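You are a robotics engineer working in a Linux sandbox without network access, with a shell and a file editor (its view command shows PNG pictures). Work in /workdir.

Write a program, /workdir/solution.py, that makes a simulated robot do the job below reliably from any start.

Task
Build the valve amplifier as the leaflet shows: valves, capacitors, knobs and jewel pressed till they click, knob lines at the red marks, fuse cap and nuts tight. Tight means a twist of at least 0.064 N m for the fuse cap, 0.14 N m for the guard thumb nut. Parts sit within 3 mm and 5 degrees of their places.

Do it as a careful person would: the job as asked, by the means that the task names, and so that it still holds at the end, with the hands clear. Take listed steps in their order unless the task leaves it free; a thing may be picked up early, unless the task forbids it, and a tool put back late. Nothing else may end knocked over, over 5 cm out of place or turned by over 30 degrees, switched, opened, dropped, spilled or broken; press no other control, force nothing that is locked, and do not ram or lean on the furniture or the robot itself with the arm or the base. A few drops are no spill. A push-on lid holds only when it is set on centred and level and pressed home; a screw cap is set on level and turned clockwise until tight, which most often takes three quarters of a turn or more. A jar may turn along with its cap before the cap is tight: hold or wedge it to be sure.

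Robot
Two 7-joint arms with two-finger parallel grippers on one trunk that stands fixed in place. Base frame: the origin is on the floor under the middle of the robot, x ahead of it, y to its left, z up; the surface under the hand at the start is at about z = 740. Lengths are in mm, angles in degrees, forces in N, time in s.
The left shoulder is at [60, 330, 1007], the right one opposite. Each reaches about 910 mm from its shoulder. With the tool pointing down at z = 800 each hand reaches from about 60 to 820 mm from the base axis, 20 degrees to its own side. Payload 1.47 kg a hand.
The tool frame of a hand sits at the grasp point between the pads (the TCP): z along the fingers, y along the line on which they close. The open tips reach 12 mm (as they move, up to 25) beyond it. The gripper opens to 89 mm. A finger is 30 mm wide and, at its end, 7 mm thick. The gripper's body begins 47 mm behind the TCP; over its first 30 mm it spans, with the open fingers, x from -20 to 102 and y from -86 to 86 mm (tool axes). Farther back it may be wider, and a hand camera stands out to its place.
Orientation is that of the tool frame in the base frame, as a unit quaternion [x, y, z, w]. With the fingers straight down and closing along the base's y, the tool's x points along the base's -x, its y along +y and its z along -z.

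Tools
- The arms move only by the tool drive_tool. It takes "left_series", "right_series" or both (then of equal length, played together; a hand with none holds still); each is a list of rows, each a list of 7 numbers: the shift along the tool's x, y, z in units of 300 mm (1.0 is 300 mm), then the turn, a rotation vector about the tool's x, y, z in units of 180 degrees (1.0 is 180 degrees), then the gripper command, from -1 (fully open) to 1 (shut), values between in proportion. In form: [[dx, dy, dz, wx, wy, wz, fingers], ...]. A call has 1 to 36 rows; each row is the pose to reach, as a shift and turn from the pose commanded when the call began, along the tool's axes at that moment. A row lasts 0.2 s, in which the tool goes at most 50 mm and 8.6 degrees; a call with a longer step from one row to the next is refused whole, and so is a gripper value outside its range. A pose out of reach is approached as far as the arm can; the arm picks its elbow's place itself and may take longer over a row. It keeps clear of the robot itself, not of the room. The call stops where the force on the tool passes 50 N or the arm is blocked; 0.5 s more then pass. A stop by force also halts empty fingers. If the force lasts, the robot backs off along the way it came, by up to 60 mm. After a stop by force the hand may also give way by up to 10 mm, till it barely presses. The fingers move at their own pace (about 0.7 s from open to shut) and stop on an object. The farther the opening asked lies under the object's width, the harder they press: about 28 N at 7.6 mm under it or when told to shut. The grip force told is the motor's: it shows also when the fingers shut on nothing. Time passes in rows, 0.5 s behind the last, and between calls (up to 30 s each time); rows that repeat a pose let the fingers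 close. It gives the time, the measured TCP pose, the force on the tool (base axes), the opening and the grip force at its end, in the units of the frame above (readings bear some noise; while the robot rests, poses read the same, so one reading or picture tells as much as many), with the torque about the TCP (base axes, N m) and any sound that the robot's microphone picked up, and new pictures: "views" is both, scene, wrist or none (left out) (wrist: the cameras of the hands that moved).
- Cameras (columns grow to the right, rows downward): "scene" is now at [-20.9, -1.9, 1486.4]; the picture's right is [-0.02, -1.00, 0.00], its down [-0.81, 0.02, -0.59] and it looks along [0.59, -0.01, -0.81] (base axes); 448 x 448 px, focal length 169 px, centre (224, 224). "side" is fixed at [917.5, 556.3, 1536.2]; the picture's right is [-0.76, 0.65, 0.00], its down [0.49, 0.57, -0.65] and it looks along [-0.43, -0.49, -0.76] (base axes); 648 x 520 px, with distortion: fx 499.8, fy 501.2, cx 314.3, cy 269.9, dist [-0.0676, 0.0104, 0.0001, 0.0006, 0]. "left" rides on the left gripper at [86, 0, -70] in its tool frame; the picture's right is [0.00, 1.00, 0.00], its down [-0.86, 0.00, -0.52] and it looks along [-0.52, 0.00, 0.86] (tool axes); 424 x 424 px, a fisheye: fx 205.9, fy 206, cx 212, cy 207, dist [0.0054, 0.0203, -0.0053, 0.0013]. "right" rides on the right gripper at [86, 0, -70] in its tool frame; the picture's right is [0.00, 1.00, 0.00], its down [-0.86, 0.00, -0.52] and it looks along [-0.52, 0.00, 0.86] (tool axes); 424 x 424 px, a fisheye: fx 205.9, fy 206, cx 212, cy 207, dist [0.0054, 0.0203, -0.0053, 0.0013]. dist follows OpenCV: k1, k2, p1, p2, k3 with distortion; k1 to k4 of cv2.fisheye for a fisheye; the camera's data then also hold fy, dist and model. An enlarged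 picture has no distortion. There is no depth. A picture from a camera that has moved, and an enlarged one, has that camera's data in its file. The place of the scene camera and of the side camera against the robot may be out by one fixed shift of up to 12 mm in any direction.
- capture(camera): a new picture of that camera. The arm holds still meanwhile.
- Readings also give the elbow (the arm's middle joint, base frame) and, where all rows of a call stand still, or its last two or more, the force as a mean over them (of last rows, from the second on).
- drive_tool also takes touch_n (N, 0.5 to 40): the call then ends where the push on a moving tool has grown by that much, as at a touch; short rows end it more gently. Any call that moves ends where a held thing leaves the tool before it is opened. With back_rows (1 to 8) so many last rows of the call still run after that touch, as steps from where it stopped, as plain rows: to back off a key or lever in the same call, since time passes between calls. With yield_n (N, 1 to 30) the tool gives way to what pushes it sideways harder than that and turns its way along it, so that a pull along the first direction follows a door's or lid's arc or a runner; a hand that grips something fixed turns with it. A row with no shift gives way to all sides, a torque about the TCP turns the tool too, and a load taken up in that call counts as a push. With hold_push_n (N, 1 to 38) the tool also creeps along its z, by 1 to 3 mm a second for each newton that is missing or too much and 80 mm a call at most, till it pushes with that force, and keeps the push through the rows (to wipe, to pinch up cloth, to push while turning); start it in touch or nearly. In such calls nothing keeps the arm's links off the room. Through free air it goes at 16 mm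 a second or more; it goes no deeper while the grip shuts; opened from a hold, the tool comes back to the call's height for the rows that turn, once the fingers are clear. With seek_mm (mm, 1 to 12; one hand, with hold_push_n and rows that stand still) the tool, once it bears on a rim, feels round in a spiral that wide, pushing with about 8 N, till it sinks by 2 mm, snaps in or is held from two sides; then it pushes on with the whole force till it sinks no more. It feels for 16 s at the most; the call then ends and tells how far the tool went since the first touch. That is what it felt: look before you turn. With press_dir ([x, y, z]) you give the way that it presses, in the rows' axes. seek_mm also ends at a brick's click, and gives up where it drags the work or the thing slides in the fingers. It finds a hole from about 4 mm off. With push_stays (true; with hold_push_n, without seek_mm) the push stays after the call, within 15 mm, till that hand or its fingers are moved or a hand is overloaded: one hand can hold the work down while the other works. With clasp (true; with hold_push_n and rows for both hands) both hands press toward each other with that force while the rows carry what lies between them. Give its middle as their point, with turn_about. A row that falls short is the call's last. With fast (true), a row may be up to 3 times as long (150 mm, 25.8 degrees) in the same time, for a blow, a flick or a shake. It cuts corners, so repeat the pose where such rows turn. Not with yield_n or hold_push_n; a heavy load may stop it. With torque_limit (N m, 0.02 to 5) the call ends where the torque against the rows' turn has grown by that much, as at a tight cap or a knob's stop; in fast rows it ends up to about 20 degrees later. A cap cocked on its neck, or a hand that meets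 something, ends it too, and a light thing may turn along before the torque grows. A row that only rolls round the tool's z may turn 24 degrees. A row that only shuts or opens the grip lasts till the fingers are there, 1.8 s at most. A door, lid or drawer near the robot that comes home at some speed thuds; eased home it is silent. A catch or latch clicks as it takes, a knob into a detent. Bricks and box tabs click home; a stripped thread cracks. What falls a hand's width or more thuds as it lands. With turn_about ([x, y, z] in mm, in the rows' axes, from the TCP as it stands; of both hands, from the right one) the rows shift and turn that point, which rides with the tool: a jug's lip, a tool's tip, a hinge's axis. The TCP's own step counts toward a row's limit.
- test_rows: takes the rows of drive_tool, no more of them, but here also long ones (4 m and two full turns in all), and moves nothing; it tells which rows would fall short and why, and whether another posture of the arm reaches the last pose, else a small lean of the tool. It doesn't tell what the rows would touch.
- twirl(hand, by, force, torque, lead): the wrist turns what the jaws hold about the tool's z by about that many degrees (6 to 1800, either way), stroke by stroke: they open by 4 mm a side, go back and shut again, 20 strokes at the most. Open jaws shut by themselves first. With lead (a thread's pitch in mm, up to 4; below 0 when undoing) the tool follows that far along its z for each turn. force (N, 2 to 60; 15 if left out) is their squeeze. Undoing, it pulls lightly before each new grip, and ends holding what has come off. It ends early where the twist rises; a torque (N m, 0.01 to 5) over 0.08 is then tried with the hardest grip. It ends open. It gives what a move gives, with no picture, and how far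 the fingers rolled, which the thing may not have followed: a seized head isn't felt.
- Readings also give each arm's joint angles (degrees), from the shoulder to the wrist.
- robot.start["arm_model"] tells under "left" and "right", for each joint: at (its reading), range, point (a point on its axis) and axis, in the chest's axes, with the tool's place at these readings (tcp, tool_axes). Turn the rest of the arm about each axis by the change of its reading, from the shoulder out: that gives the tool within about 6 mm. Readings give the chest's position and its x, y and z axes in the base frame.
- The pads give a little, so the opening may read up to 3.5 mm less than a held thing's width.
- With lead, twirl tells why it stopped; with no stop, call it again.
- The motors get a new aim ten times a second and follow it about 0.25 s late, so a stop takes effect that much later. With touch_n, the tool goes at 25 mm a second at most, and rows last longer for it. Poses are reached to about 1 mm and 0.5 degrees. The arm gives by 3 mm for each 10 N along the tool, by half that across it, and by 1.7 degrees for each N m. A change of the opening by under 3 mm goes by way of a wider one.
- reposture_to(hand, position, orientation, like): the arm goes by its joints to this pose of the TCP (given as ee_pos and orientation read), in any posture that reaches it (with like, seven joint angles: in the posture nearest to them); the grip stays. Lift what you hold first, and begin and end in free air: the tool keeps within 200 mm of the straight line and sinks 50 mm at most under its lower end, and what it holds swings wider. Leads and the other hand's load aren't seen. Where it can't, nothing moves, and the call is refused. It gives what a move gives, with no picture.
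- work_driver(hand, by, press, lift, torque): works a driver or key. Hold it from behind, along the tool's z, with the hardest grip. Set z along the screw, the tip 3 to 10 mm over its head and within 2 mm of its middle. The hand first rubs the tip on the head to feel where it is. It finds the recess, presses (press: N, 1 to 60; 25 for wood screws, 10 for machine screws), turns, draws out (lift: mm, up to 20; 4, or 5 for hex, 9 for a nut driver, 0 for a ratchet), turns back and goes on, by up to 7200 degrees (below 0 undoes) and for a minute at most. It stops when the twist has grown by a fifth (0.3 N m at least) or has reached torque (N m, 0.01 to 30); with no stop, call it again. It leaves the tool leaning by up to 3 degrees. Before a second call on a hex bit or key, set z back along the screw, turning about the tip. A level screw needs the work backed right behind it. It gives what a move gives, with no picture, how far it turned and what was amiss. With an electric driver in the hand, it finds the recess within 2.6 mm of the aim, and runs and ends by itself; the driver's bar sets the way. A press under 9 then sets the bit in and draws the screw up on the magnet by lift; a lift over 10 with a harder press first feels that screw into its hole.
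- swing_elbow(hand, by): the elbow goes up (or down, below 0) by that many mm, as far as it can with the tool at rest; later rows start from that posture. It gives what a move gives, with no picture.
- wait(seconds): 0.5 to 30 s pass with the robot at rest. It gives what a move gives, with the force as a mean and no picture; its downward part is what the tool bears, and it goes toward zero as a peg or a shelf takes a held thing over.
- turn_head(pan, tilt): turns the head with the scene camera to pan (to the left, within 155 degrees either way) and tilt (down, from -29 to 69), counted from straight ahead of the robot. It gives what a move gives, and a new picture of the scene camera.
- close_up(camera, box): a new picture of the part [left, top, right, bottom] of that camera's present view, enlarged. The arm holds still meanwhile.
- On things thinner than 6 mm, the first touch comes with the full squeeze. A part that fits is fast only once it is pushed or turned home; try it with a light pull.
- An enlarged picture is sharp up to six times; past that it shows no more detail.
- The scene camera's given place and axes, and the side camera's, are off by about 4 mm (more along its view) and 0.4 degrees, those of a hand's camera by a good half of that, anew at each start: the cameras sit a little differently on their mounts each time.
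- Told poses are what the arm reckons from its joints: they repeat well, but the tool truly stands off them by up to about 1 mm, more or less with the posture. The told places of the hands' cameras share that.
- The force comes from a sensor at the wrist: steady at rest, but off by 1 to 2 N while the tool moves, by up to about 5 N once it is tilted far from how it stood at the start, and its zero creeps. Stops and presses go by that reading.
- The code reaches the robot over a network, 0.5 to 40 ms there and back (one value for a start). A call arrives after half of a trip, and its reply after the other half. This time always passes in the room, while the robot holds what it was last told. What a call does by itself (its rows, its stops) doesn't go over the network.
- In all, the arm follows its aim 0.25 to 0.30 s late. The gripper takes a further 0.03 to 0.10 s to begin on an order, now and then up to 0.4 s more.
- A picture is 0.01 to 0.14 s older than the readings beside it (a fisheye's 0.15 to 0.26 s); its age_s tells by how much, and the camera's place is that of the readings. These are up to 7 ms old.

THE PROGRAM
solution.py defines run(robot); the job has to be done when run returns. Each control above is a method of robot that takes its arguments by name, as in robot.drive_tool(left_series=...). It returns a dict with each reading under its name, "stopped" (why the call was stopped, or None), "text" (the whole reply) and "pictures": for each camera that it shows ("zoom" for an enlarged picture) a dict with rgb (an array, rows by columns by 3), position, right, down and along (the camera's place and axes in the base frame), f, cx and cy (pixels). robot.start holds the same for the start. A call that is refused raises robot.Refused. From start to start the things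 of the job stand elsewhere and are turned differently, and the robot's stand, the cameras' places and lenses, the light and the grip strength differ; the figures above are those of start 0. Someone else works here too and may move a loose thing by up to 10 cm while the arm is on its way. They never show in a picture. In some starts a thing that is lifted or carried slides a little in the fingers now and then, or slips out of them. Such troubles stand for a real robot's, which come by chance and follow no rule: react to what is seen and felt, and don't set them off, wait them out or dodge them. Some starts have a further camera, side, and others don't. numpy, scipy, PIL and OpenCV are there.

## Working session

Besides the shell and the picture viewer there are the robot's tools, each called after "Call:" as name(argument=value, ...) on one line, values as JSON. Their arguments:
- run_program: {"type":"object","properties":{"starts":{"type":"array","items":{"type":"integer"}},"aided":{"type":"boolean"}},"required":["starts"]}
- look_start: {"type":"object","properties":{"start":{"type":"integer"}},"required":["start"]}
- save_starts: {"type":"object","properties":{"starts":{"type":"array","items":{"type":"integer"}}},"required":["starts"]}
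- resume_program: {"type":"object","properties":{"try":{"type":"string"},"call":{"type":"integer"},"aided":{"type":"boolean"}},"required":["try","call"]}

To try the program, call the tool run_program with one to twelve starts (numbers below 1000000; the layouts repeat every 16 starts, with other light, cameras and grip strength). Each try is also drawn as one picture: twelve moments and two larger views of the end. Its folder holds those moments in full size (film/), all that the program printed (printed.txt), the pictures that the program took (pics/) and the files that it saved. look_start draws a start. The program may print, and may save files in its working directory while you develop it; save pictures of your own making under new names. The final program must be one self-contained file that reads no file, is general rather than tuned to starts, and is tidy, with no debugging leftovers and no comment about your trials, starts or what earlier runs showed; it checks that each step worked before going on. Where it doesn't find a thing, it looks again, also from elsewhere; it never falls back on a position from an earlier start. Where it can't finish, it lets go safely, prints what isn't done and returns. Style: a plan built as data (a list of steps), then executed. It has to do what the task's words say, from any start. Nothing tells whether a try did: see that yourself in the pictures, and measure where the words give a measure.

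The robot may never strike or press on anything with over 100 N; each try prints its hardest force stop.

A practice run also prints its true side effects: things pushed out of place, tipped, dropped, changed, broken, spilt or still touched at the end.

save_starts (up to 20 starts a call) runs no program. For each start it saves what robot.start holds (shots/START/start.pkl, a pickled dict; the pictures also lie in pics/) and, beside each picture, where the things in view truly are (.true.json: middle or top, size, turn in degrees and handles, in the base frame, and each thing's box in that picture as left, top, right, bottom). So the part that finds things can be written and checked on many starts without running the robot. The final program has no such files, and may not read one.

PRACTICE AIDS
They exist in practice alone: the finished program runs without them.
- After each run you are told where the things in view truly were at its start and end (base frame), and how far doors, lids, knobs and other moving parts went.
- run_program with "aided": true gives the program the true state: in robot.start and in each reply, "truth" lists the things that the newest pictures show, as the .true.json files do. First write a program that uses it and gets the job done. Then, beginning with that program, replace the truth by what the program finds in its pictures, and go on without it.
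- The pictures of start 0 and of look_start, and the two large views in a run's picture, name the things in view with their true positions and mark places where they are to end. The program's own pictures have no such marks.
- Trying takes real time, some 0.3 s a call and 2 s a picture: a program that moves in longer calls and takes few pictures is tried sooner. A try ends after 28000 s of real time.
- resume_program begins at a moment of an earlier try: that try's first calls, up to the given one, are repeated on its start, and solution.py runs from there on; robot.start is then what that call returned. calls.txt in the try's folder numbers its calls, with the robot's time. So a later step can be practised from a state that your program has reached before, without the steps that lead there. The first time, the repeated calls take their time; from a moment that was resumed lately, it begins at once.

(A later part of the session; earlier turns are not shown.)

```bash
cd /workdir && cat src/h_grasp.py dev/debug.py dev/main.py
```

```text
# ---------------------------------------------------------------- choosing grasps

PLAY = 10.0
HOVER = 12.0


@dataclass
class Transfer:
    """A way to move a part: the hand, the part's pose in the tool frame, the width gripped, and where it goes."""
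    hand: Hand
    grip: np.ndarray
    width: float
    goal: np.ndarray
    to_seat: bool
    cost: float


def pinching(point, yaw, lean, width, bite, offset=0.0):
    """The tool pose that has this point between the pads, bite from their tips and offset toward their lower side."""
    return downward(point, yaw, lean) @ shift(offset * np.sign(lean), 0, bite - tip_reach(width))


def ways_to_take(part):
    """Tool poses that take a part, with the width between the pads."""
    kind, (length, width, height) = part.kind, part.kind.shape.size
    if not part.upright:
        in_tray = part.middle[2] - width / 2 > TABLE + TRAY_FLOOR / 2
        dip = np.clip(part.middle[2] - TABLE - TRAY_NESTS, 3.5, 9) if in_tray else 9
        dip = min(dip, max(width / 2 - 2.2, 1.4))
        for share, side, lean in product((0.42, 0.55, 0.7), (0, 180), range(-60, 61, 10)):
            sine, cosine = abs(np.sin(np.radians(lean))), np.cos(np.radians(lean))
            offset = 16 - min(8, dip)
            yield pinching(apply(part.pose, share * height * UP), bearing(part.pose[:3, 2]) + side, lean, width,
                           (dip - (16 - offset) * sine) / cosine, offset), width
        return
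    bite = min(12, (height - kind.tips) / 2)
    for yaw, lean in product(range(0, 360, 15 if kind.round else 90), range(-20, 71, 10) if kind.round else [0]):
        across = length if yaw % 180 else width
        sine, cosine = abs(np.sin(np.radians(lean))), np.cos(np.radians(lean))
        offset = 8 * (height < 25)
        level = max(kind.tips + bite, min(kind.tips, 4) + bite * cosine + (16 - offset) * sine)
        if across + PLAY < OPEN and level < height - 2:
            yield pinching(apply(part.pose, level * UP), yaw_of(part.pose) + yaw, lean, across, bite, offset), across


def clearance(tool, width, points):
    """The gap between these points and the gripper, on its way in along its axis."""
    boxes = np.array(gripper_boxes(width))
    low, high = boxes[:, 0::2] - (0, 0, 300), boxes[:, 1::2]
    local = apply(inverse(tool), points)
    local = local[(abs(local[:, :2] - (25, 0)) < 105).all(1) & (local[:, 2] < 45), None]
    return np.maximum(low - local, local - high).max(2).min(initial=20.0)


def in_the_way(tool, target, points):
    """How far these points reach into the camera's sight of a target."""
    sight = apply(tool, CAMERA_MOUNT[:3, 3]) - target
    rays = points[points[:, 2] > target[2] + 5] - target
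    along = np.clip(rays @ unit(sight), 0, np.linalg.norm(sight))
    return 16 - np.linalg.norm(rays - along[:, None] * unit(sight), axis=1).min(initial=16.0)


def strain(hand, tool, width, points, lift=30.0):
    """How awkward this tool pose is; without bound if the arm cannot take it or would hit something."""
    reach, roll = min(hand.spare_reach(tool), hand.spare_reach(shift(z=lift) @ tool)), abs(hand.roll(tool))
    lowest = apply(tool, gripper_corners(width))[:, 2].min()
    lean = 180 - tilt_of(tool)
    sideways = lean * (1 - heading(bearing(tool[:3, 3] - hand.shoulder)) @ heading(bearing(tool[:3, 2])))
    if reach < 4 or roll > 155 or lowest < TABLE + 1.5 or sideways > 55:
        return np.inf
    gap = clearance(tool, width + PLAY, points[points[:, 2] > lowest - 1])
    return 30 / gap + 20 / reach + 2 * (roll / 150) ** 4 + lean / 10 + sideways / 10 if gap > 1 else np.inf


def free_spots(bench, hand, part, count=6):
    """Places on the bare table where this hand can comfortably set a part down and take it again."""
    reach, room = span(GRID, hand.shoulder), bench.free()
    merit = np.minimum(room, 90) - abs(reach - 480) / 5 - abs(GRID[..., 1] - hand.sign * 150) / 15
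    merit[(room < min(25 + part.kind.shape.size[0] / 2, 0.7 * room.max())) | (reach < 330) | (reach > 660)] = -np.inf
    spots = []
    while len(spots) < count and np.isfinite(merit.max()):
        spots.append(GRID[np.unravel_index(merit.argmax(), merit.shape)])
        merit[span(GRID, spots[-1]) < 70] = -np.inf
    return spots


def takes_of(hands, part, points):
    """The clear ways to take a part, easiest first: cost, hand, the part's pose in the tool frame, and width."""
    near = points[span(points, part.middle) < 280]
    takes = [(cost + angle_between(hand.pose, tool) / 200 + sum(15 for old in part.failed if angle_between(old, tool) < 25),
              hand, inverse(tool) @ part.pose, width)
             for hand in hands for tool, width in ways_to_take(part)
             if (cost := strain(hand, tool, width, near)) < np.inf]
    return sorted(takes, key=lambda take: take[0])


def best_transfer(takes, goals, points, steepest, lift=None):
    """The easiest pair of a take and one of its hand's goals. Goals that are seats are entered from this lift."""
    found, known = None, {}
    for cost, hand, grip, width in takes:
        if 180 - tilt_of(grip) > steepest or found and cost > found.cost:
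            continue
        for extra, goal in goals[hand]:
            tool = goal @ inverse(grip)
            key = hand, *np.round(tool[:3, :3], 1).flat, *np.round(tool[:3, 3] / 5)
            if key not in known:
                near = points[span(points, goal[:3, 3]) < 280]
                known[key] = strain(hand, tool, width, near, lift or 30)
                if lift and known[key] < np.inf:
                    known[key] += in_the_way(shift(z=lift) @ tool, goal[:3, 3] + lift * UP, near) / 2
            if cost + extra + known[key] < (found.cost if found else np.inf):
                found = Transfer(hand, grip, width, goal, bool(lift), cost + extra + known[key])
    return found


def plan_transfer(bench, hands, part, step=None):
    """The best way to bring a part to a step's seat; failing that, to stand it on a free spot, or else to lay it there."""
    kind, points = part.kind, bench.obstacles(part)
    takes = takes_of(hands, part, points)
    if step:
        key_hidden = 20 * bool(kind.glass)
        seats = dict.fromkeys(hands, [(0, bench.seat(step, facing)) for facing in step.facings])
        found = best_transfer([(cost + key_hidden * max(-grip[0, 0] - 0.2, 0), hand, grip, width)
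                               for cost, hand, grip, width in takes], seats, points, 1 if step.twist else 21,
                              step.entry + HOVER)
        if found:
            return found
    spots = {hand: list(enumerate(free_spots(bench, hand, part))) for hand in hands}
    found = best_transfer(takes, {hand: [(rank / 3, standing(*spot, yaw)) for rank, spot in spots[hand]
                                         for yaw in range(0, 360, 30)] for hand in hands}, points, 62)
    if found or part.upright:
        return found
    on_side = shift(z=kind.shape.size[0] / 2) @ inverse(standing(*part.middle, bearing(part.pose[:3, 2]))) @ part.pose
    return best_transfer(takes, {hand: [(rank / 3 + abs(swing) / 10,
                                         standing(*spot, bearing(hand.shoulder - spot) + swing) @ on_side)
                                        for rank, spot in spots[hand] for swing in range(-90, 91, 30)]
                                 for hand in hands}, points, 180)


def blocker_of(bench, hands, part):
    """A loose neighbour that keeps the fingers from a part and can itself be set aside."""
    for other in sorted(bench.parts, key=lambda other: span(other.middle, part.middle))[1:5]:
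        if not other.seated and takes_of(hands, part, bench.obstacles(part, other)) and plan_transfer(bench, hands, other):
            return other
    return None


def shortfall(hands, errands, way=0.0):
    """How far the worst of these places, shifted this way, lies beyond the easy reach of the hand on its part's side."""
    return max([14 - min(hands, key=lambda hand: span(hand.shoulder, part.middle)).spare_reach(downward(place + way, 0))
                for part, place in errands] + [0.0])


def plan_way(bench, pose, size, drawback):
    """The shortest clear way to slide a box over the table that leaves little of this drawback."""
    room, outline = bench.free(cleared=within(pose, size, 3)), apply(pose, box_points((*size[:2], 0), 10))

    def cost(way):
        gap = room[cell_of(outline + np.linspace(0.25, 1, 4)[:, None, None] * way)].min()
        return np.linalg.norm(way) / 10 + drawback(way) + (300 / (gap + 3) if way.any() else 25)

    return min(map(np.array, product(range(0, -261, -10), range(-90, 91, 10), [0])), key=cost)


def chassis_way(bench, hands, tolerated):
    """How to slide the chassis so that the hands reach its seats, and the parts that lie close beside it."""
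    loose = [(part, step) for step in PLAN for part in bench.loose(step.kind)]
    errands = [(part, apply(bench.chassis, step.seat) + UP * (step.entry + HOVER + step.kind.tips + 25))
               for part, step in loose]
    hemmed = [part.middle for part in {part for part, _ in loose}
              if 0 < beyond(bench.chassis, CHASSIS.size, part.middle) < 45
              and not any(take[0] < 20 for take in takes_of(hands, part, bench.obstacles(part)))]
    if shortfall(hands, errands) < tolerated and not hemmed:
        return np.zeros(3)
    return plan_way(bench, bench.chassis, CHASSIS.size, lambda way: 2 * shortfall(hands, errands, way) + sum(
        5 * max(45 - beyond(bench.chassis, CHASSIS.size, middle - way), 0) for middle in hemmed))


def tray_way(bench, hands):
    """How to slide the plate's tray so that a hand reaches the plate."""
    errands = [(plate, plate.middle + 20 * UP) for plate in bench.loose(PLATE)]
    if shortfall(hands, errands) < 6:
        return np.zeros(3)
    return plan_way(bench, bench.trays[0], TRAYS[0].size, lambda way: 10 * shortfall(hands, errands, way))


def plan_drag(hands, holds, points, middle, way):
    """The hand, tool pose and width that best draw a thing this way by one of its holds."""
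    drags = []
    for hand, (tool, width) in product(hands, holds):
        cost = strain(hand, tool, width, points) + strain(hand, shift(*way) @ tool, width, apply(shift(*way), points))
        lever = abs(np.cross(tool[:3, 3] - middle, unit(way))[2])
        drags.append((cost + lever / 20 - 2 * abs(tool[:3, 1] @ unit(way)), hand, tool, width))
    cost, hand, tool, width = min(drags, key=lambda drag: drag[0])
    if cost == np.inf:
        raise Trouble('there is no way to take hold and draw')
    return hand, tool, width


def plan_chassis_drag(bench, hands, way):
    """The chassis is held by its transformer."""
    size = (66, 52) if bench.loose(COVER) else COVER.shape.size[:2]
    holds = [(bench.chassis @ pinching((0, 60, 78), yaw, lean, width, 12), width)
             for yaw, width in zip((90, 0, 270, 180), size * 2) for lean in range(0, 41, 10)]
    points = bench.obstacles()
    return plan_drag(hands, holds, points[~within(bench.chassis @ shift(y=60), size, 2, points)], bench.chassis[:3, 3], way)


def plan_tray_drag(bench, hands, way):
    """The plate's tray is held by its wall, with the finger tips on its floor."""
    tray, (length, width, _) = bench.trays[0], TRAYS[0].size
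    holds = [(tray @ turn(z=side) @ pinching((along, half - 2, TRAY_FLOOR), yaw, 0, 4, 0), 4)
             for side, half in zip((0, 90, 180, 270), (width / 2, length / 2) * 2)
             for along, yaw in product(range(-80, 81, 20), (0, 180))]
    points = bench.obstacles()
    low = within(tray, TRAYS[0].size, 2, points) & (points[:, 2] < TABLE + TRAY_RIM + 1)
    return plan_drag(hands, holds, points[~low], tray[:3, 3], way)


import time, pickle, os, traceback
np.set_printoptions(precision=2, suppress=True, linewidth=250, legacy='1.25')
_N=[0];SH=[];T0=time.time()
def log(*a):
    with open('log.txt','a') as f: f.write(' '.join(str(x) for x in a)+'\n')
def log_call(h,control,args,r):
    _N[0]+=1;rows=args.get(h.side+'_series')
    o={k:v for k,v in args.items() if not k.endswith('series') and k not in('hand','position','orientation','like')}
    extra=[l for l in r['text'].splitlines() if l.startswith('heard')]
    log(f'   #{_N[0]} {r["clock"]} {h.side[0]} {control[:5]} {len(rows) if rows else ""} {o or ""} p{h.pose[:3,3]} F{h.force} M{h.read("moment")} w{h.width} q7={h.read("joint angles")[6]:.0f}',(r['stopped'] or '')[:95],*extra)
def log_picture(h,r,pose):
    _N[0]+=1
    s=dict(pic=r['pictures']['zoom'],pose=pose,side=h.side,width=h.width,tag=_N[0],camera=h.camera.copy(),truth=r.get('truth'),load=(KINDS.index(h.load.kind),h.grip.copy()) if h.load else None,
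           chassis=B[0].bench.chassis.copy() if B[0].bench else None,parts=[(KINDS.index(p.kind),p.pose.copy(),p.seated) for p in B[0].bench.parts] if B[0].bench else [])
    os.makedirs('shots',exist_ok=True);pickle.dump(s,open(f'shots/{_N[0]:04d}.pkl','wb'));log(f'   #{_N[0]} picture')
def log_after(b,hand,part,step):
    hand.drive([np.eye(4)]);v=hand.picture(part.middle,max(part.kind.shape.size)/2+25)
    p=fit(part.kind.shape,part.pose,[v],(.3,.3,4,1,1,0),(4,3,2,1.5,1));o=f'after {(p-part.pose)[:3,3]} tilt {tilt_of(p):.1f} support {support(part.kind.shape,p,[v]):.2f}'
    if part.kind.marks:
        q=Part(part.kind,p);m=q.find_marks([v],30);o+=f' marks {m:.2f} {wrap(yaw_of(q.pose)-yaw_of(part.pose)):.1f}'
    for t in pickle.load(open(f'shots/{_N[0]:04d}.pkl','rb'))['truth'] or []:
        if t['name'].endswith(part.kind.name) and span(t['centre'],part.middle)<15: o+=f' TRUTH {apply(inverse(b.bench.chassis),t["centre"])} foot {t["foot_top_z"][0]-TABLE} tilt {t["tilt"]} yaw {wrap(t["yaw"]-yaw_of(b.bench.chassis)):.0f}'
    log(o)
def save_state(b,k):
    pickle.dump(dict(k=k,n=_N[0],cams=[h.camera for h in b.hands],open=[h.opening for h in b.hands],bench={**b.bench.__dict__,'parts':[(KINDS.index(p.kind),p.pose,p.seated) for p in b.bench.parts],'rejected':[]},tray=b.tray_drawn),open(f'state{k}.pkl','wb'))
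    log('STATE',k,'call',_N[0],'wall',round(time.time()-T0))
def load_state(b,path):
    s=pickle.load(open(path,'rb'));_N[0]=s['n']
    for h,c,o in zip(b.hands,s['cams'],s['open']): h.camera,h.opening=c,o
    b.bench=Bench.__new__(Bench);b.bench.__dict__.update(s['bench']);b.bench.parts=[Part(KINDS[k],p,se) for k,p,se in s['bench']['parts']]
    b.tray_drawn=s.get('tray',np.zeros(3));b.bench.__dict__.setdefault('lost_at',None);return s['k']
B=[None]
def log_load(b,hand,view):
    part=hand.load
    for t in pickle.load(open(f'shots/{_N[0]:04d}.pkl','rb'))['truth'] or []:
        if t['name'].endswith(part.kind.name) and np.linalg.norm(t['centre']-part.middle)<30: log('   INHAND err',(np.array(t['centre'])-part.middle)@hand.pose[:3,:3],'tilt',t['tilt'],round(tilt_of(part.pose),1),'yaw',round(wrap(t['yaw']+(90 if part.kind is KNOB else -90)-yaw_of(part.pose)),1) if part.kind.marks else '')
def run(robot):
    b=B[0]=Builder(robot);first=0
    try:
        if RESUME: first=load_state(b,RESUME)
        else:
            b.take_stock();save_state(b,-1)
        if first<=0: b.draw_chassis(6)
        for k,step in enumerate(PLAN):
            if k<first or k>=LAST: continue
            save_state(b,k);b.install(step)
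            if step.kind is PLATE: b.return_tray()
        save_state(b,99)
        for h in b.hands: b.park(h)
    except Exception:
        log(traceback.format_exc());print(traceback.format_exc()[-600:])
```

```bash
cd /workdir && ls runs/018_start17; grep -n "STATE" runs/018_start17/log.txt; awk '/^room/{f=1} f' runs/018_start17/log.txt | cut -c1-210 | sed -n 1,110p
```

```text
calls.txt
film
film.png
log.txt
pics
printed.txt
shots
solution.py
state-1.pkl
state0.pkl
state1.pkl
state2.pkl
state3.pkl
state4.pkl
state5.pkl
state6.pkl
state7.pkl
state8.pkl
129:STATE -1 call 110 wall 179
149:STATE 0 call 127 wall 218
211:STATE 1 call 162 wall 255
272:STATE 2 call 196 wall 291
329:STATE 3 call 229 wall 324
463:STATE 4 call 321 wall 433
528:STATE 5 call 358 wall 474
591:STATE 6 call 394 wall 514
656:STATE 7 call 432 wall 555
711:STATE 8 call 464 wall 587
room 110 10
twist 0 0.0 67.1 [-1.8  2.8  6.2]
   #490 619.6 l drive 4 {'torque_limit': 0.06, 'hold_push_n': 3} p[468.4 -70.3 840.8] F[-0.5  2.3  4.4] M[-0.07  0.09 -0.01] w20.8 q7=-16 
twist 10 -0.02 67.1 [-0.5  2.3  4.4]
   #491 621.2 l drive 2  p[468.4 -70.3 840.7] F[ 0.3  0.9 -0.3] M[-0.13  0.06  0.02] w31.2 q7=-16 
   #492 622.5 l drive 3  p[468.3 -70.4 839.2] F[0.4 0.7 0.3] M[-0.11  0.07  0.01] w31.2 q7=39 
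   #493 623.6 l drive 3  p[468.5 -70.4 838.9] F[0.4 0.2 0.1] M[-0.04  0.08  0.01] w31.2 q7=95 
   #494 624.6 l drive 2  p[467.5 -70.5 837. ] F[0.2 0.9 0. ] M[-0.14  0.04  0.01] w31.2 q7=95 
   #495 625.7 l drive 2  p[468.4 -70.5 837.3] F[-0.4  0.8  0.7] M[-0.09  0.09  0.  ] w20.8 q7=95 
twist -110 -0.012 63.6 [-0.4  0.8  0.7]
   #496 632.3 l drive 22 {'torque_limit': 0.06, 'hold_push_n': 3} p[468.5 -70.4 836.5] F[-1.   2.   4.2] M[-0.05  0.07  0.02] w20.8 q7=-16 
twist 10 0.008 62.8 [-1.   2.   4.2]
   #497 633.8 l drive 2  p[468.4 -70.4 836.5] F[ 0.4  0.4 -0.2] M[-0.05  0.06  0.01] w31.2 q7=-16 
   #498 635.1 l drive 3  p[468.5 -70.5 835.1] F[0.6 0.3 0.1] M[-0.05  0.1   0.02] w31.2 q7=39 
   #499 636.2 l drive 3  p[468.6 -70.6 834.7] F[ 0.   0.8 -0.1] M[-0.12  0.    0.02] w31.2 q7=95 
   #500 637.2 l drive 2  p[468.2 -70.9 837.1] F[0.7 0.7 0.1] M[-0.11  0.11  0.01] w31.2 q7=95 
   #501 638.3 l drive 2  p[468.1 -70.8 837. ] F[ 0.3  1.  -0.1] M[-0.11  0.08  0.01] w20.8 q7=95 
twist -110 -0.003 63.3 [ 0.3  1.  -0.1]
   #502 643.3 l drive 22 {'torque_limit': 0.06, 'hold_push_n': 3} p[468.1 -70.3 836.4] F[0.1 1.6 2.5] M[-0.07  0.07  0.02] w20.8 q7=-16 
twist 10 0.007 62.7 [0.1 1.6 2.5]
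   #503 644.4 l drive 2  p[468.1 -70.3 834.5] F[ 0.6  0.9 -0.4] M[-0.13  0.09  0.  ] w30.7 q7=-16 
   #504 645.6 l drive 3  p[467.8 -71.1 834.9] F[ 0.6  0.8 -0.2] M[-0.11  0.1   0.01] w30.7 q7=39 
   #505 646.7 l drive 3  p[467.8 -70.6 834.4] F[ 0.2  0.9 -0.2] M[-0.13  0.04  0.01] w30.7 q7=94 
   #506 647.7 l drive 2  p[468.7 -70.7 836.7] F[ 0.7  0.5 -0.3] M[-0.07  0.11  0.  ] w30.7 q7=95 
   #507 648.8 l drive 2  p[468.4 -70.4 836.7] F[-0.4  1.4  0.4] M[-0.07  0.12  0.  ] w20.8 q7=95 
twist -110 -0.01 63.0 [-0.4  1.4  0.4]
   #508 655.4 l drive 22 {'torque_limit': 0.06, 'hold_push_n': 3} p[468.3 -70.4 835.7] F[0.3 1.7 2.8] M[-0.11  0.08  0.  ] w20.8 q7=-16 
twist 10 -0.01 62.0 [0.3 1.7 2.8]
   #509 656.5 l drive 2  p[468.1 -70.4 834.6] F[0.4 0.9 0.1] M[-0.13  0.07  0.01] w30.7 q7=-16 
   #510 657.6 l drive 3  p[468.6 -70.6 835.1] F[ 0.6  0.8 -0.1] M[-0.12  0.11  0.01] w30.7 q7=39 
   #511 659.1 l drive 3  p[468.3 -70.7 835.1] F[ 0.6  0.6 -0.1] M[-0.1   0.11  0.01] w30.7 q7=95 
   #512 660.1 l drive 2  p[468.4 -70.4 836. ] F[ 0.4  0.9 -0.4] M[-0.13  0.07  0.01] w30.7 q7=95 
   #513 661.5 l drive 2  p[468.2 -70.5 835.8] F[-0.9  0.   0.1] M[-0.15 -0.05  0.  ] w20.8 q7=95 
twist -110 -0.01 62.1 [-0.9  0.   0.1]
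   #514 668.8 l drive 22 {'torque_limit': 0.06, 'hold_push_n': 3} p[468.4 -70.3 835. ] F[-3.2  2.8  3.2] M[-0.02  0.19  0.  ] w20.8 q7=-17 
twist 10 -0.01 61.3 [-3.2  2.8  3.2]
   #515 670.4 l drive 2  p[468.3 -70.3 834.9] F[ 0.3  0.5 -0.1] M[-0.08  0.05  0.01] w30.7 q7=-16 
   #516 671.5 l drive 3  p[469.1 -70.3 832.6] F[ 0.2  0.9 -0.4] M[-0.11  0.01  0.  ] w30.7 q7=39 
   #517 672.7 l drive 3  p[469.4 -69.8 832.7] F[ 0.8  0.6 -0.2] M[-0.08  0.13  0.  ] w30.7 q7=95 
   #518 673.6 l drive 2  p[468.1 -71.2 837. ] F[ 0.5  0.6 -0.4] M[-0.08  0.09  0.01] w30.7 q7=94 
   #519 674.8 l drive 2  p[468.  -71.1 836.9] F[0.3 1.3 0. ] M[-0.07  0.21 -0.01] w20.8 q7=94 
twist -110 -0.019 63.2 [0.3 1.3 0. ]
   #520 679.7 l drive 22 {'torque_limit': 0.06, 'hold_push_n': 3} p[468.1 -69.8 836.1] F[-0.6  3.9  2.2] M[-0.02  0.04  0.01] w20.8 q7=-17 
twist 10 0.001 62.4 [-0.6  3.9  2.2]
   #521 681.3 l drive 2  p[468.1 -69.8 836.1] F[ 0.8  0.6 -0.2] M[-0.09  0.13  0.01] w30.7 q7=-17 
   #522 683.2 l drive 3  p[467.9 -71.4 833.2] F[ 0.3  0.9 -0.3] M[-0.14  0.05  0.01] w30.7 q7=39 
   #523 684.5 l drive 3  p[467.9 -71.4 834.3] F[ 0.8  0.3 -0.5] M[-0.06  0.12  0.01] w30.7 q7=95 
   #524 686.2 l drive 2  p[468.2 -70.2 837.2] F[ 0.5  0.5 -0.3] M[-0.08  0.09  0.  ] w30.7 q7=95 
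   #525 687.3 l drive 2  p[468.3 -70.3 837.3] F[ 0.9 -0.5 -0.2] M[-0.01  0.09 -0.01] w20.8 q7=95 
twist -110 -0.019 63.6 [ 0.9 -0.5 -0.2]
   #526 692.3 l drive 22 {'torque_limit': 0.06, 'hold_push_n': 3} p[468.4 -70.5 836.6] F[0.2 1.7 3.9] M[-0.02  0.13  0.  ] w20.8 q7=-17 
twist 10 -0.009 62.9 [0.2 1.7 3.9]
   #527 693.8 l drive 2  p[468.3 -70.5 836.5] F[ 0.5  0.7 -0.3] M[-0.11  0.1   0.01] w30.7 q7=-17 
   #528 695.0 l drive 3  p[468.1 -70.4 835.1] F[0.7 0.6 0. ] M[-0.09  0.11  0.  ] w30.7 q7=39 
   #529 696.1 l drive 3  p[467.9 -70.4 834.7] F[ 0.7  0.4 -0.9] M[-0.06  0.1   0.  ] w30.7 q7=95 
   #530 697.1 l drive 2  p[469.1 -70.5 836.9] F[ 0.5  0.8 -0.5] M[-0.12  0.08  0.01] w30.7 q7=94 
   #531 698.2 l drive 2  p[468.6 -70.1 836.9] F[-2.2  2.7  1.3] M[-0.03  0.11  0.  ] w20.3 q7=94 
twist -110 -0.009 63.2 [-2.2  2.7  1.3]
   #532 701.6 l drive 22 {'torque_limit': 0.06, 'hold_push_n': 3} p[468.7 -70.7 836.5] F[0.5 1.5 0. ] M[-0.11  0.11  0.  ] w20.3 q7=24 stopped in row 15 (left hand): the torque grew by the amount asked; the com
twist -34 -0.009 62.8 [0.5 1.5 0. ]
   #533 702.4 l drive 10 {'torque_limit': 0.06, 'hold_push_n': 3} p[468.7 -70.7 836.5] F[0.3 0.4 0.1] M[-0.03  0.05 -0.02] w20.3 q7=23 stopped in row 2 (left hand): the torque grew by the amount asked; the comm
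twist -33 -0.029 62.8 [0.3 0.4 0.1]
   #534 703.2 l drive 10 {'torque_limit': 0.06, 'hold_push_n': 3} p[468.7 -70.7 836.5] F[ 1.2 -0.3 -0.2] M[-0.07  0.08 -0.02] w20.3 q7=22 stopped in row 2 (left hand): the torque grew by the amount asked; the c
twist -32 -0.029 62.8 [ 1.2 -0.3 -0.2]
   #535 704.0 l drive 10 {'torque_limit': 0.06, 'hold_push_n': 3} p[468.7 -70.7 836.5] F[0.5 1.  0. ] M[-0.15  0.09  0.02] w20.3 q7=22 stopped in row 2 (left hand): the torque grew by the amount asked; the comm
twist -32 0.011 62.8 [0.5 1.  0. ]
   #536 704.8 l drive 9 {'torque_limit': 0.06, 'hold_push_n': 3} p[468.7 -70.7 836.4] F[0.5 1.3 0.6] M[-0.18  0.15 -0.01] w20.3 q7=21 stopped in row 2 (left hand): the torque grew by the amount asked; the comma
twist -31 -0.019 62.7 [0.5 1.3 0.6]
   #537 705.6 l drive 9 {'torque_limit': 0.06, 'hold_push_n': 3} p[468.7 -70.7 836.4] F[0.6 0.7 0.1] M[-0.04  0.11 -0.03] w20.3 q7=21 stopped in row 2 (left hand): the torque grew by the amount asked; the comma
twist -31 -0.039 62.7 [0.6 0.7 0.1]
   #538 706.4 l drive 9 {'torque_limit': 0.06, 'hold_push_n': 3} p[468.8 -70.8 836.4] F[0.2 1.8 0.9] M[-0.1   0.14 -0.03] w20.3 q7=21 stopped in row 2 (left hand): the torque grew by the amount asked; the comma
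twist -30 -0.039 62.7 [0.2 1.8 0.9]
   #539 707.2 l drive 9 {'torque_limit': 0.06, 'hold_push_n': 3} p[468.8 -70.8 836.4] F[ 1.5  0.2 -0.3] M[-0.15  0.09 -0.02] w20.3 q7=20 stopped in row 2 (left hand): the torque grew by the amount asked; the co
twist -29 -0.029 62.7 [ 1.5  0.2 -0.3]
   #540 708.0 l drive 9 {'torque_limit': 0.06, 'hold_push_n': 3} p[468.8 -70.8 836.4] F[0.9 1.7 0.5] M[-0.24  0.29 -0.01] w20.3 q7=19 stopped in row 2 (left hand): the torque grew by the amount asked; the comma
twist -29 -0.019 62.7 [0.9 1.7 0.5]
   #541 708.8 l drive 9 {'torque_limit': 0.06, 'hold_push_n': 3} p[468.8 -70.8 836.4] F[0.8 1.  0.6] M[-0.02  0.08  0.04] w20.3 q7=19 stopped in row 2 (left hand): the torque grew by the amount asked; the comma
twist -29 0.031 62.7 [0.8 1.  0.6]
   #542 709.6 l drive 9 {'torque_limit': 0.06, 'hold_push_n': 3} p[468.8 -70.8 836.4] F[ 0.9  0.4 -0.6] M[-0.14  0.06 -0.03] w20.3 q7=18 stopped in row 2 (left hand): the torque grew by the amount asked; the co
twist -28 -0.039 62.7 [ 0.9  0.4 -0.6]
   #543 710.4 l drive 9 {'torque_limit': 0.06, 'hold_push_n': 3} p[468.9 -70.8 836.4] F[ 0.7  0.8 -0.2] M[-0.09  0.16  0.04] w20.3 q7=18 stopped in row 2 (left hand): the torque grew by the amount asked; the co
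twist -28 0.031 62.7 [ 0.7  0.8 -0.2]
   #544 711.2 l drive 9 {'torque_limit': 0.06, 'hold_push_n': 3} p[468.9 -70.8 836.4] F[0.4 0.6 0. ] M[-0.03  0.12 -0.03] w20.3 q7=17 stopped in row 2 (left hand): the torque grew by the amount asked; the comma
twist -27 -0.039 62.7 [0.4 0.6 0. ]
   #545 712.0 l drive 9 {'torque_limit': 0.06, 'hold_push_n': 3} p[468.9 -70.9 836.4] F[ 0.7  0.6 -0.1] M[-0.09  0.09 -0.03] w20.3 q7=17 stopped in row 2 (left hand): the torque grew by the amount asked; the co
twist -26 -0.039 62.7 [ 0.7  0.6 -0.1]
   #546 712.8 l drive 9 {'torque_limit': 0.06, 'hold_push_n': 3} p[468.9 -70.9 836.4] F[ 0.7  0.2 -0.1] M[-0.26  0.13 -0.04] w20.3 q7=16 stopped in row 2 (left hand): the torque grew by the amount asked; the co
twist -26 -0.049 62.7 [ 0.7  0.2 -0.1]
   #547 713.6 l drive 8 {'torque_limit': 0.06, 'hold_push_n': 3} p[468.9 -70.9 836.4] F[0.9 0.5 0.1] M[-0.12  0.09 -0.03] w20.3 q7=16 stopped in row 2 (left hand): the torque grew by the amount asked; the comma
twist -25 -0.039 62.7 [0.9 0.5 0.1]
   #548 714.4 l drive 8 {'torque_limit': 0.06, 'hold_push_n': 3} p[468.9 -70.9 836.4] F[0.3 0.8 0.5] M[-0.06  0.04 -0.03] w20.3 q7=16 stopped in row 2 (left hand): the torque grew by the amount asked; the comma
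twist -25 -0.039 62.7 [0.3 0.8 0.5]
   #549 715.2 l drive 8 {'torque_limit': 0.06, 'hold_push_n': 3} p[469.  -70.9 836.4] F[ 1.2 -0.3 -0.1] M[-0.08  0.11 -0.01] w20.3 q7=15 stopped in row 2 (left hand): the torque grew by the amount asked; the co
twist -25 -0.019 62.7 [ 1.2 -0.3 -0.1]
   #550 716.0 l drive 8 {'torque_limit': 0.06, 'hold_push_n': 3} p[469.  -71.1 836.4] F[ 0.9 -0.1  0.1] M[-0.01  0.19 -0.03] w20.3 q7=15 stopped in row 2 (left hand): the torque grew by the amount asked; the co
twist -24 -0.039 62.7 [ 0.9 -0.1  0.1]
   #551 716.8 l drive 8 {'torque_limit': 0.06, 'hold_push_n': 3} p[469.  -71.1 836.4] F[0.5 1.3 0.4] M[-0.08  0.06 -0.03] w20.3 q7=14 stopped in row 2 (left hand): the torque grew by the amount asked; the comma
twist -24 -0.039 62.7 [0.5 1.3 0.4]
   #552 717.6 l drive 8 {'torque_limit': 0.06, 'hold_push_n': 3} p[469.  -71.1 836.4] F[1.7 0.1 0.2] M[-0.15  0.27 -0.02] w20.3 q7=14 stopped in row 2 (left hand): the torque grew by the amount asked; the comma
twist -23 -0.029 62.7 [1.7 0.1 0.2]
   #553 718.4 l drive 8 {'torque_limit': 0.06, 'hold_push_n': 3} p[469.  -71.1 836.4] F[0.1 0.4 0.3] M[-0.04  0.07 -0.04] w20.3 q7=14 stopped in row 2 (left hand): the torque grew by the amount asked; the comma
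twist -23 -0.049 62.7 [0.1 0.4 0.3]
   #554 719.2 l drive 8 {'torque_limit': 0.06, 'hold_push_n': 3} p[469.  -71.1 836.4] F[0.7 1.  0.3] M[-0.19  0.21 -0.03] w20.3 q7=14 stopped in row 2 (left hand): the torque grew by the amount asked; the comma
twist -23 -0.039 62.7 [0.7 1.  0.3]
   #555 720.0 l drive 8 {'torque_limit': 0.06, 'hold_push_n': 3} p[469.  -71.2 836.3] F[1.1 1.3 0.1] M[-0.14  0.1   0.02] w20.3 q7=13 stopped in row 2 (left hand): the torque grew by the amount asked; the comma
twist -22 0.011 62.6 [1.1 1.3 0.1]
   #556 720.8 l drive 8 {'torque_limit': 0.06, 'hold_push_n': 3} p[469.  -71.2 836.3] F[0.8 1.  0. ] M[-0.09  0.11 -0.03] w20.3 q7=13 stopped in row 2 (left hand): the torque grew by the amount asked; the comma
twist -22 -0.039 62.6 [0.8 1.  0. ]
   #557 721.6 l drive 8 {'torque_limit': 0.06, 'hold_push_n': 3} p[469.  -71.2 836.3] F[ 1.4  0.5 -0.2] M[-0.09  0.08 -0.03] w20.3 q7=13 stopped in row 2 (left hand): the torque grew by the amount asked; the co
twist -22 -0.039 62.6 [ 1.4  0.5 -0.2]
```

```bash
cd /workdir && sed -n 530,536p runs/018_start17/calls.txt | cut -c1-600; awk '/^room/{f=1} f' runs/018_start17/log.txt | cut -c1-210 | sed -n 111,260p | grep -v "^twist" | cut -c1-170 | tail -60; cat runs/018_start17/printed.txt | tail -20
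```

```text
530 697.1 s drive_tool
531 698.2 s drive_tool
532 701.6 s drive_tool
533 702.4 s drive_tool
534 703.2 s drive_tool
535 704.0 s drive_tool
536 704.8 s drive_tool
   #587 745.6 l drive 6 {'torque_limit': 0.06, 'hold_push_n': 3} p[469.  -71.3 836. ] F[ 1.3  0.7 -0.4] M[-0.12  0.05 -0.02] w20.8 q7=5 stopped in row 2 (left hand): the 
   #588 746.4 l drive 6 {'torque_limit': 0.06, 'hold_push_n': 3} p[469.  -71.3 836. ] F[0.7 0.3 0. ] M[-0.12  0.06 -0.04] w20.8 q7=4 stopped in row 2 (left hand): the tor
   #589 747.2 l drive 6 {'torque_limit': 0.06, 'hold_push_n': 3} p[469.  -71.3 836. ] F[1.6 0.5 0.2] M[-0.14  0.21 -0.01] w20.8 q7=4 stopped in row 2 (left hand): the tor
   #590 748.0 l drive 6 {'torque_limit': 0.06, 'hold_push_n': 3} p[469.  -71.3 835.9] F[ 0.7  0.9 -0.4] M[-0.14  0.08 -0.04] w20.8 q7=4 stopped in row 2 (left hand): the 
   #591 748.8 l drive 6 {'torque_limit': 0.06, 'hold_push_n': 3} p[469.  -71.4 835.9] F[0.3 1.4 0.4] M[-0.15  0.1  -0.01] w20.8 q7=3 stopped in row 2 (left hand): the tor
   #592 749.6 l drive 6 {'torque_limit': 0.06, 'hold_push_n': 3} p[469.  -71.4 835.9] F[0.4 0.9 0.1] M[-0.13  0.07 -0.04] w20.8 q7=3 stopped in row 2 (left hand): the tor
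   #593 750.4 l drive 6 {'torque_limit': 0.06, 'hold_push_n': 3} p[468.9 -71.4 835.7] F[0.6 0.2 0.1] M[-0.02  0.08 -0.02] w20.8 q7=3 stopped in row 2 (left hand): the tor
   #594 751.2 l drive 6 {'torque_limit': 0.06, 'hold_push_n': 3} p[468.9 -71.4 835.7] F[ 0.7  0.3 -0.5] M[-0.11 -0.02 -0.05] w20.8 q7=3 stopped in row 2 (left hand): the 
   #595 752.0 l drive 6 {'torque_limit': 0.06, 'hold_push_n': 3} p[468.9 -71.4 835.7] F[0.8 0.5 0. ] M[-0.05  0.08 -0.05] w20.8 q7=3 stopped in row 2 (left hand): the tor
   #596 752.8 l drive 6 {'torque_limit': 0.06, 'hold_push_n': 3} p[468.9 -71.4 835.6] F[ 1.   0.  -0.1] M[-0.03  0.09 -0.03] w20.8 q7=2 stopped in row 2 (left hand): the 
   #597 753.6 l drive 6 {'torque_limit': 0.06, 'hold_push_n': 3} p[468.9 -71.4 835.6] F[ 1.4  0.8 -0.4] M[-0.17  0.19 -0.04] w20.8 q7=2 stopped in row 2 (left hand): the 
   #598 754.4 l drive 6 {'torque_limit': 0.06, 'hold_push_n': 3} p[468.9 -71.4 835.6] F[0.1 0.7 0.1] M[-0.14  0.04 -0.06] w20.8 q7=2 stopped in row 2 (left hand): the tor
   #599 755.2 l drive 6 {'torque_limit': 0.06, 'hold_push_n': 3} p[468.8 -71.4 835.6] F[ 1.5  0.9 -0.2] M[-0.13  0.12 -0.04] w20.8 q7=2 stopped in row 2 (left hand): the 
   #600 756.0 l drive 6 {'torque_limit': 0.06, 'hold_push_n': 3} p[468.9 -71.4 835.5] F[ 0.7  0.6 -0.1] M[-0.13  0.07 -0.05] w20.8 q7=1 stopped in row 2 (left hand): the 
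   #601 756.8 l drive 6 {'torque_limit': 0.06, 'hold_push_n': 3} p[468.9 -71.5 835.5] F[ 0.6  0.6 -0.1] M[-0.05  0.07 -0.06] w20.8 q7=1 stopped in row 2 (left hand): the 
   #602 757.6 l drive 6 {'torque_limit': 0.06, 'hold_push_n': 3} p[469.  -71.6 835.5] F[ 1.4 -0.2 -0.1] M[-0.06  0.02 -0.05] w20.8 q7=0 stopped in row 2 (left hand): the 
   #603 758.4 l drive 6 {'torque_limit': 0.06, 'hold_push_n': 3} p[469.1 -71.8 835.5] F[0.2 0.4 0.3] M[-0.06 -0.02 -0.04] w20.8 q7=0 stopped in row 2 (left hand): the tor
   #604 759.2 l drive 6 {'torque_limit': 0.06, 'hold_push_n': 3} p[469.1 -71.8 835.5] F[1.5 0.3 0.1] M[-0.1   0.06 -0.03] w20.8 q7=-0 stopped in row 2 (left hand): the to
   #605 760.0 l drive 5 {'torque_limit': 0.06, 'hold_push_n': 3} p[469.2 -71.9 835.5] F[0.3 1.1 0.5] M[-0.11  0.01 -0.04] w20.8 q7=-1 stopped in row 2 (left hand): the to
   #606 760.8 l drive 5 {'torque_limit': 0.06, 'hold_push_n': 3} p[469.3 -72.  835.5] F[1.2 1.2 0. ] M[-0.22  0.12 -0.02] w20.8 q7=-1 stopped in row 2 (left hand): the to
   #607 761.6 l drive 5 {'torque_limit': 0.06, 'hold_push_n': 3} p[469.3 -72.1 835.5] F[0.7 0.3 0.1] M[-0.07  0.   -0.02] w20.8 q7=-2 stopped in row 2 (left hand): the to
TROUBLE the fuse cap does not get tight
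   #608 762.7 l drive 3  p[471.5 -66.3 861. ] F[  4.3   4.6 -19.3] M[-0.15  0.12 -0.06] w21.1 q7=-2 
   #609 764.0 l drive 3  p[471.3 -75.8 959.8] F[0.5 0.6 0.3] M[-0.09  0.09 -0.01] w0.0 q7=-4 stopped in row 3 (left hand): the held thing left the tool; the commanded pos
Traceback (most recent call last):
  File "solution.py", line 1546, in install
    return self.seat(transfer, step)
           ~~~~~~~~~^^^^^^^^^^^^^^^^
  File "solution.py", line 1479, in seat
    self.screw(hand, step.twist, transfer.width, level)
    ~~~~~~~~~~^^^^^^^^^^^^^^^^^^^^^^^^^^^^^^^^^^^^^^^^^
  File "solution.py", line 1518, in screw
    raise Trouble(f'the {hand.load.kind.name} does not get tight')
<run_path>.Trouble: the fuse cap does not get tight

During handling of the above exception, another exception occurred:

Traceback (most recent call last):
  File "solution.py", line 1601, in run
    save_state(b,k);b.install(step)
                    ~~~~~~~~~^^^^^^
  File "solution.py", line 1551, in install
    self.recover()
    ~~~~~~~~~~~~^^
  File "solution.py", line 1529, in recover
    hand.rise()
    ~~~~~~~~~^^
  File "solution.py", line 258, in rise
    self.move(goal)
    ~~~~~~~~~^^^^^^
  File "solution.py", line 225, in move
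    return self.drive(steps + [way] * rest, **options)
           ~~~~~~~~~~^^^^^^^^^^^^^^^^^^^^^^^^^^^^^^^^^
  File "solution.py", line 217, in drive
    return self.call('drive_tool', **{self.side + '_series': rows}, **options)['stopped']
           ~~~~~~~~~^^^^^^^^^^^^^^^^^^^^^^^^^^^^^^^^^^^^^^^^^^^^^^^^^^^^^^^^^^
  File "solution.py", line 194, in call
    raise Trouble(f'the {self.load.kind.name} slipped out of the fingers')
<run_path>.Trouble: the fuse cap slipped out of the fingers

fuse cap: the fuse cap does not get tight
n.py", line 258, in rise
    self.move(goal)
    ~~~~~~~~~^^^^^^
  File "solution.py", line 225, in move
    return self.drive(steps + [way] * rest, **options)
           ~~~~~~~~~~^^^^^^^^^^^^^^^^^^^^^^^^^^^^^^^^^
  File "solution.py", line 217, in drive
    return self.call('drive_tool', **{self.side + '_series': rows}, **options)['stopped']
           ~~~~~~~~~^^^^^^^^^^^^^^^^^^^^^^^^^^^^^^^^^^^^^^^^^^^^^^^^^^^^^^^^^^
  File "solution.py", line 194, in call
    raise Trouble(f'the {self.load.kind.name} slipped out of the fingers')
<run_path>.Trouble: the fuse cap slipped out of the fingers
```

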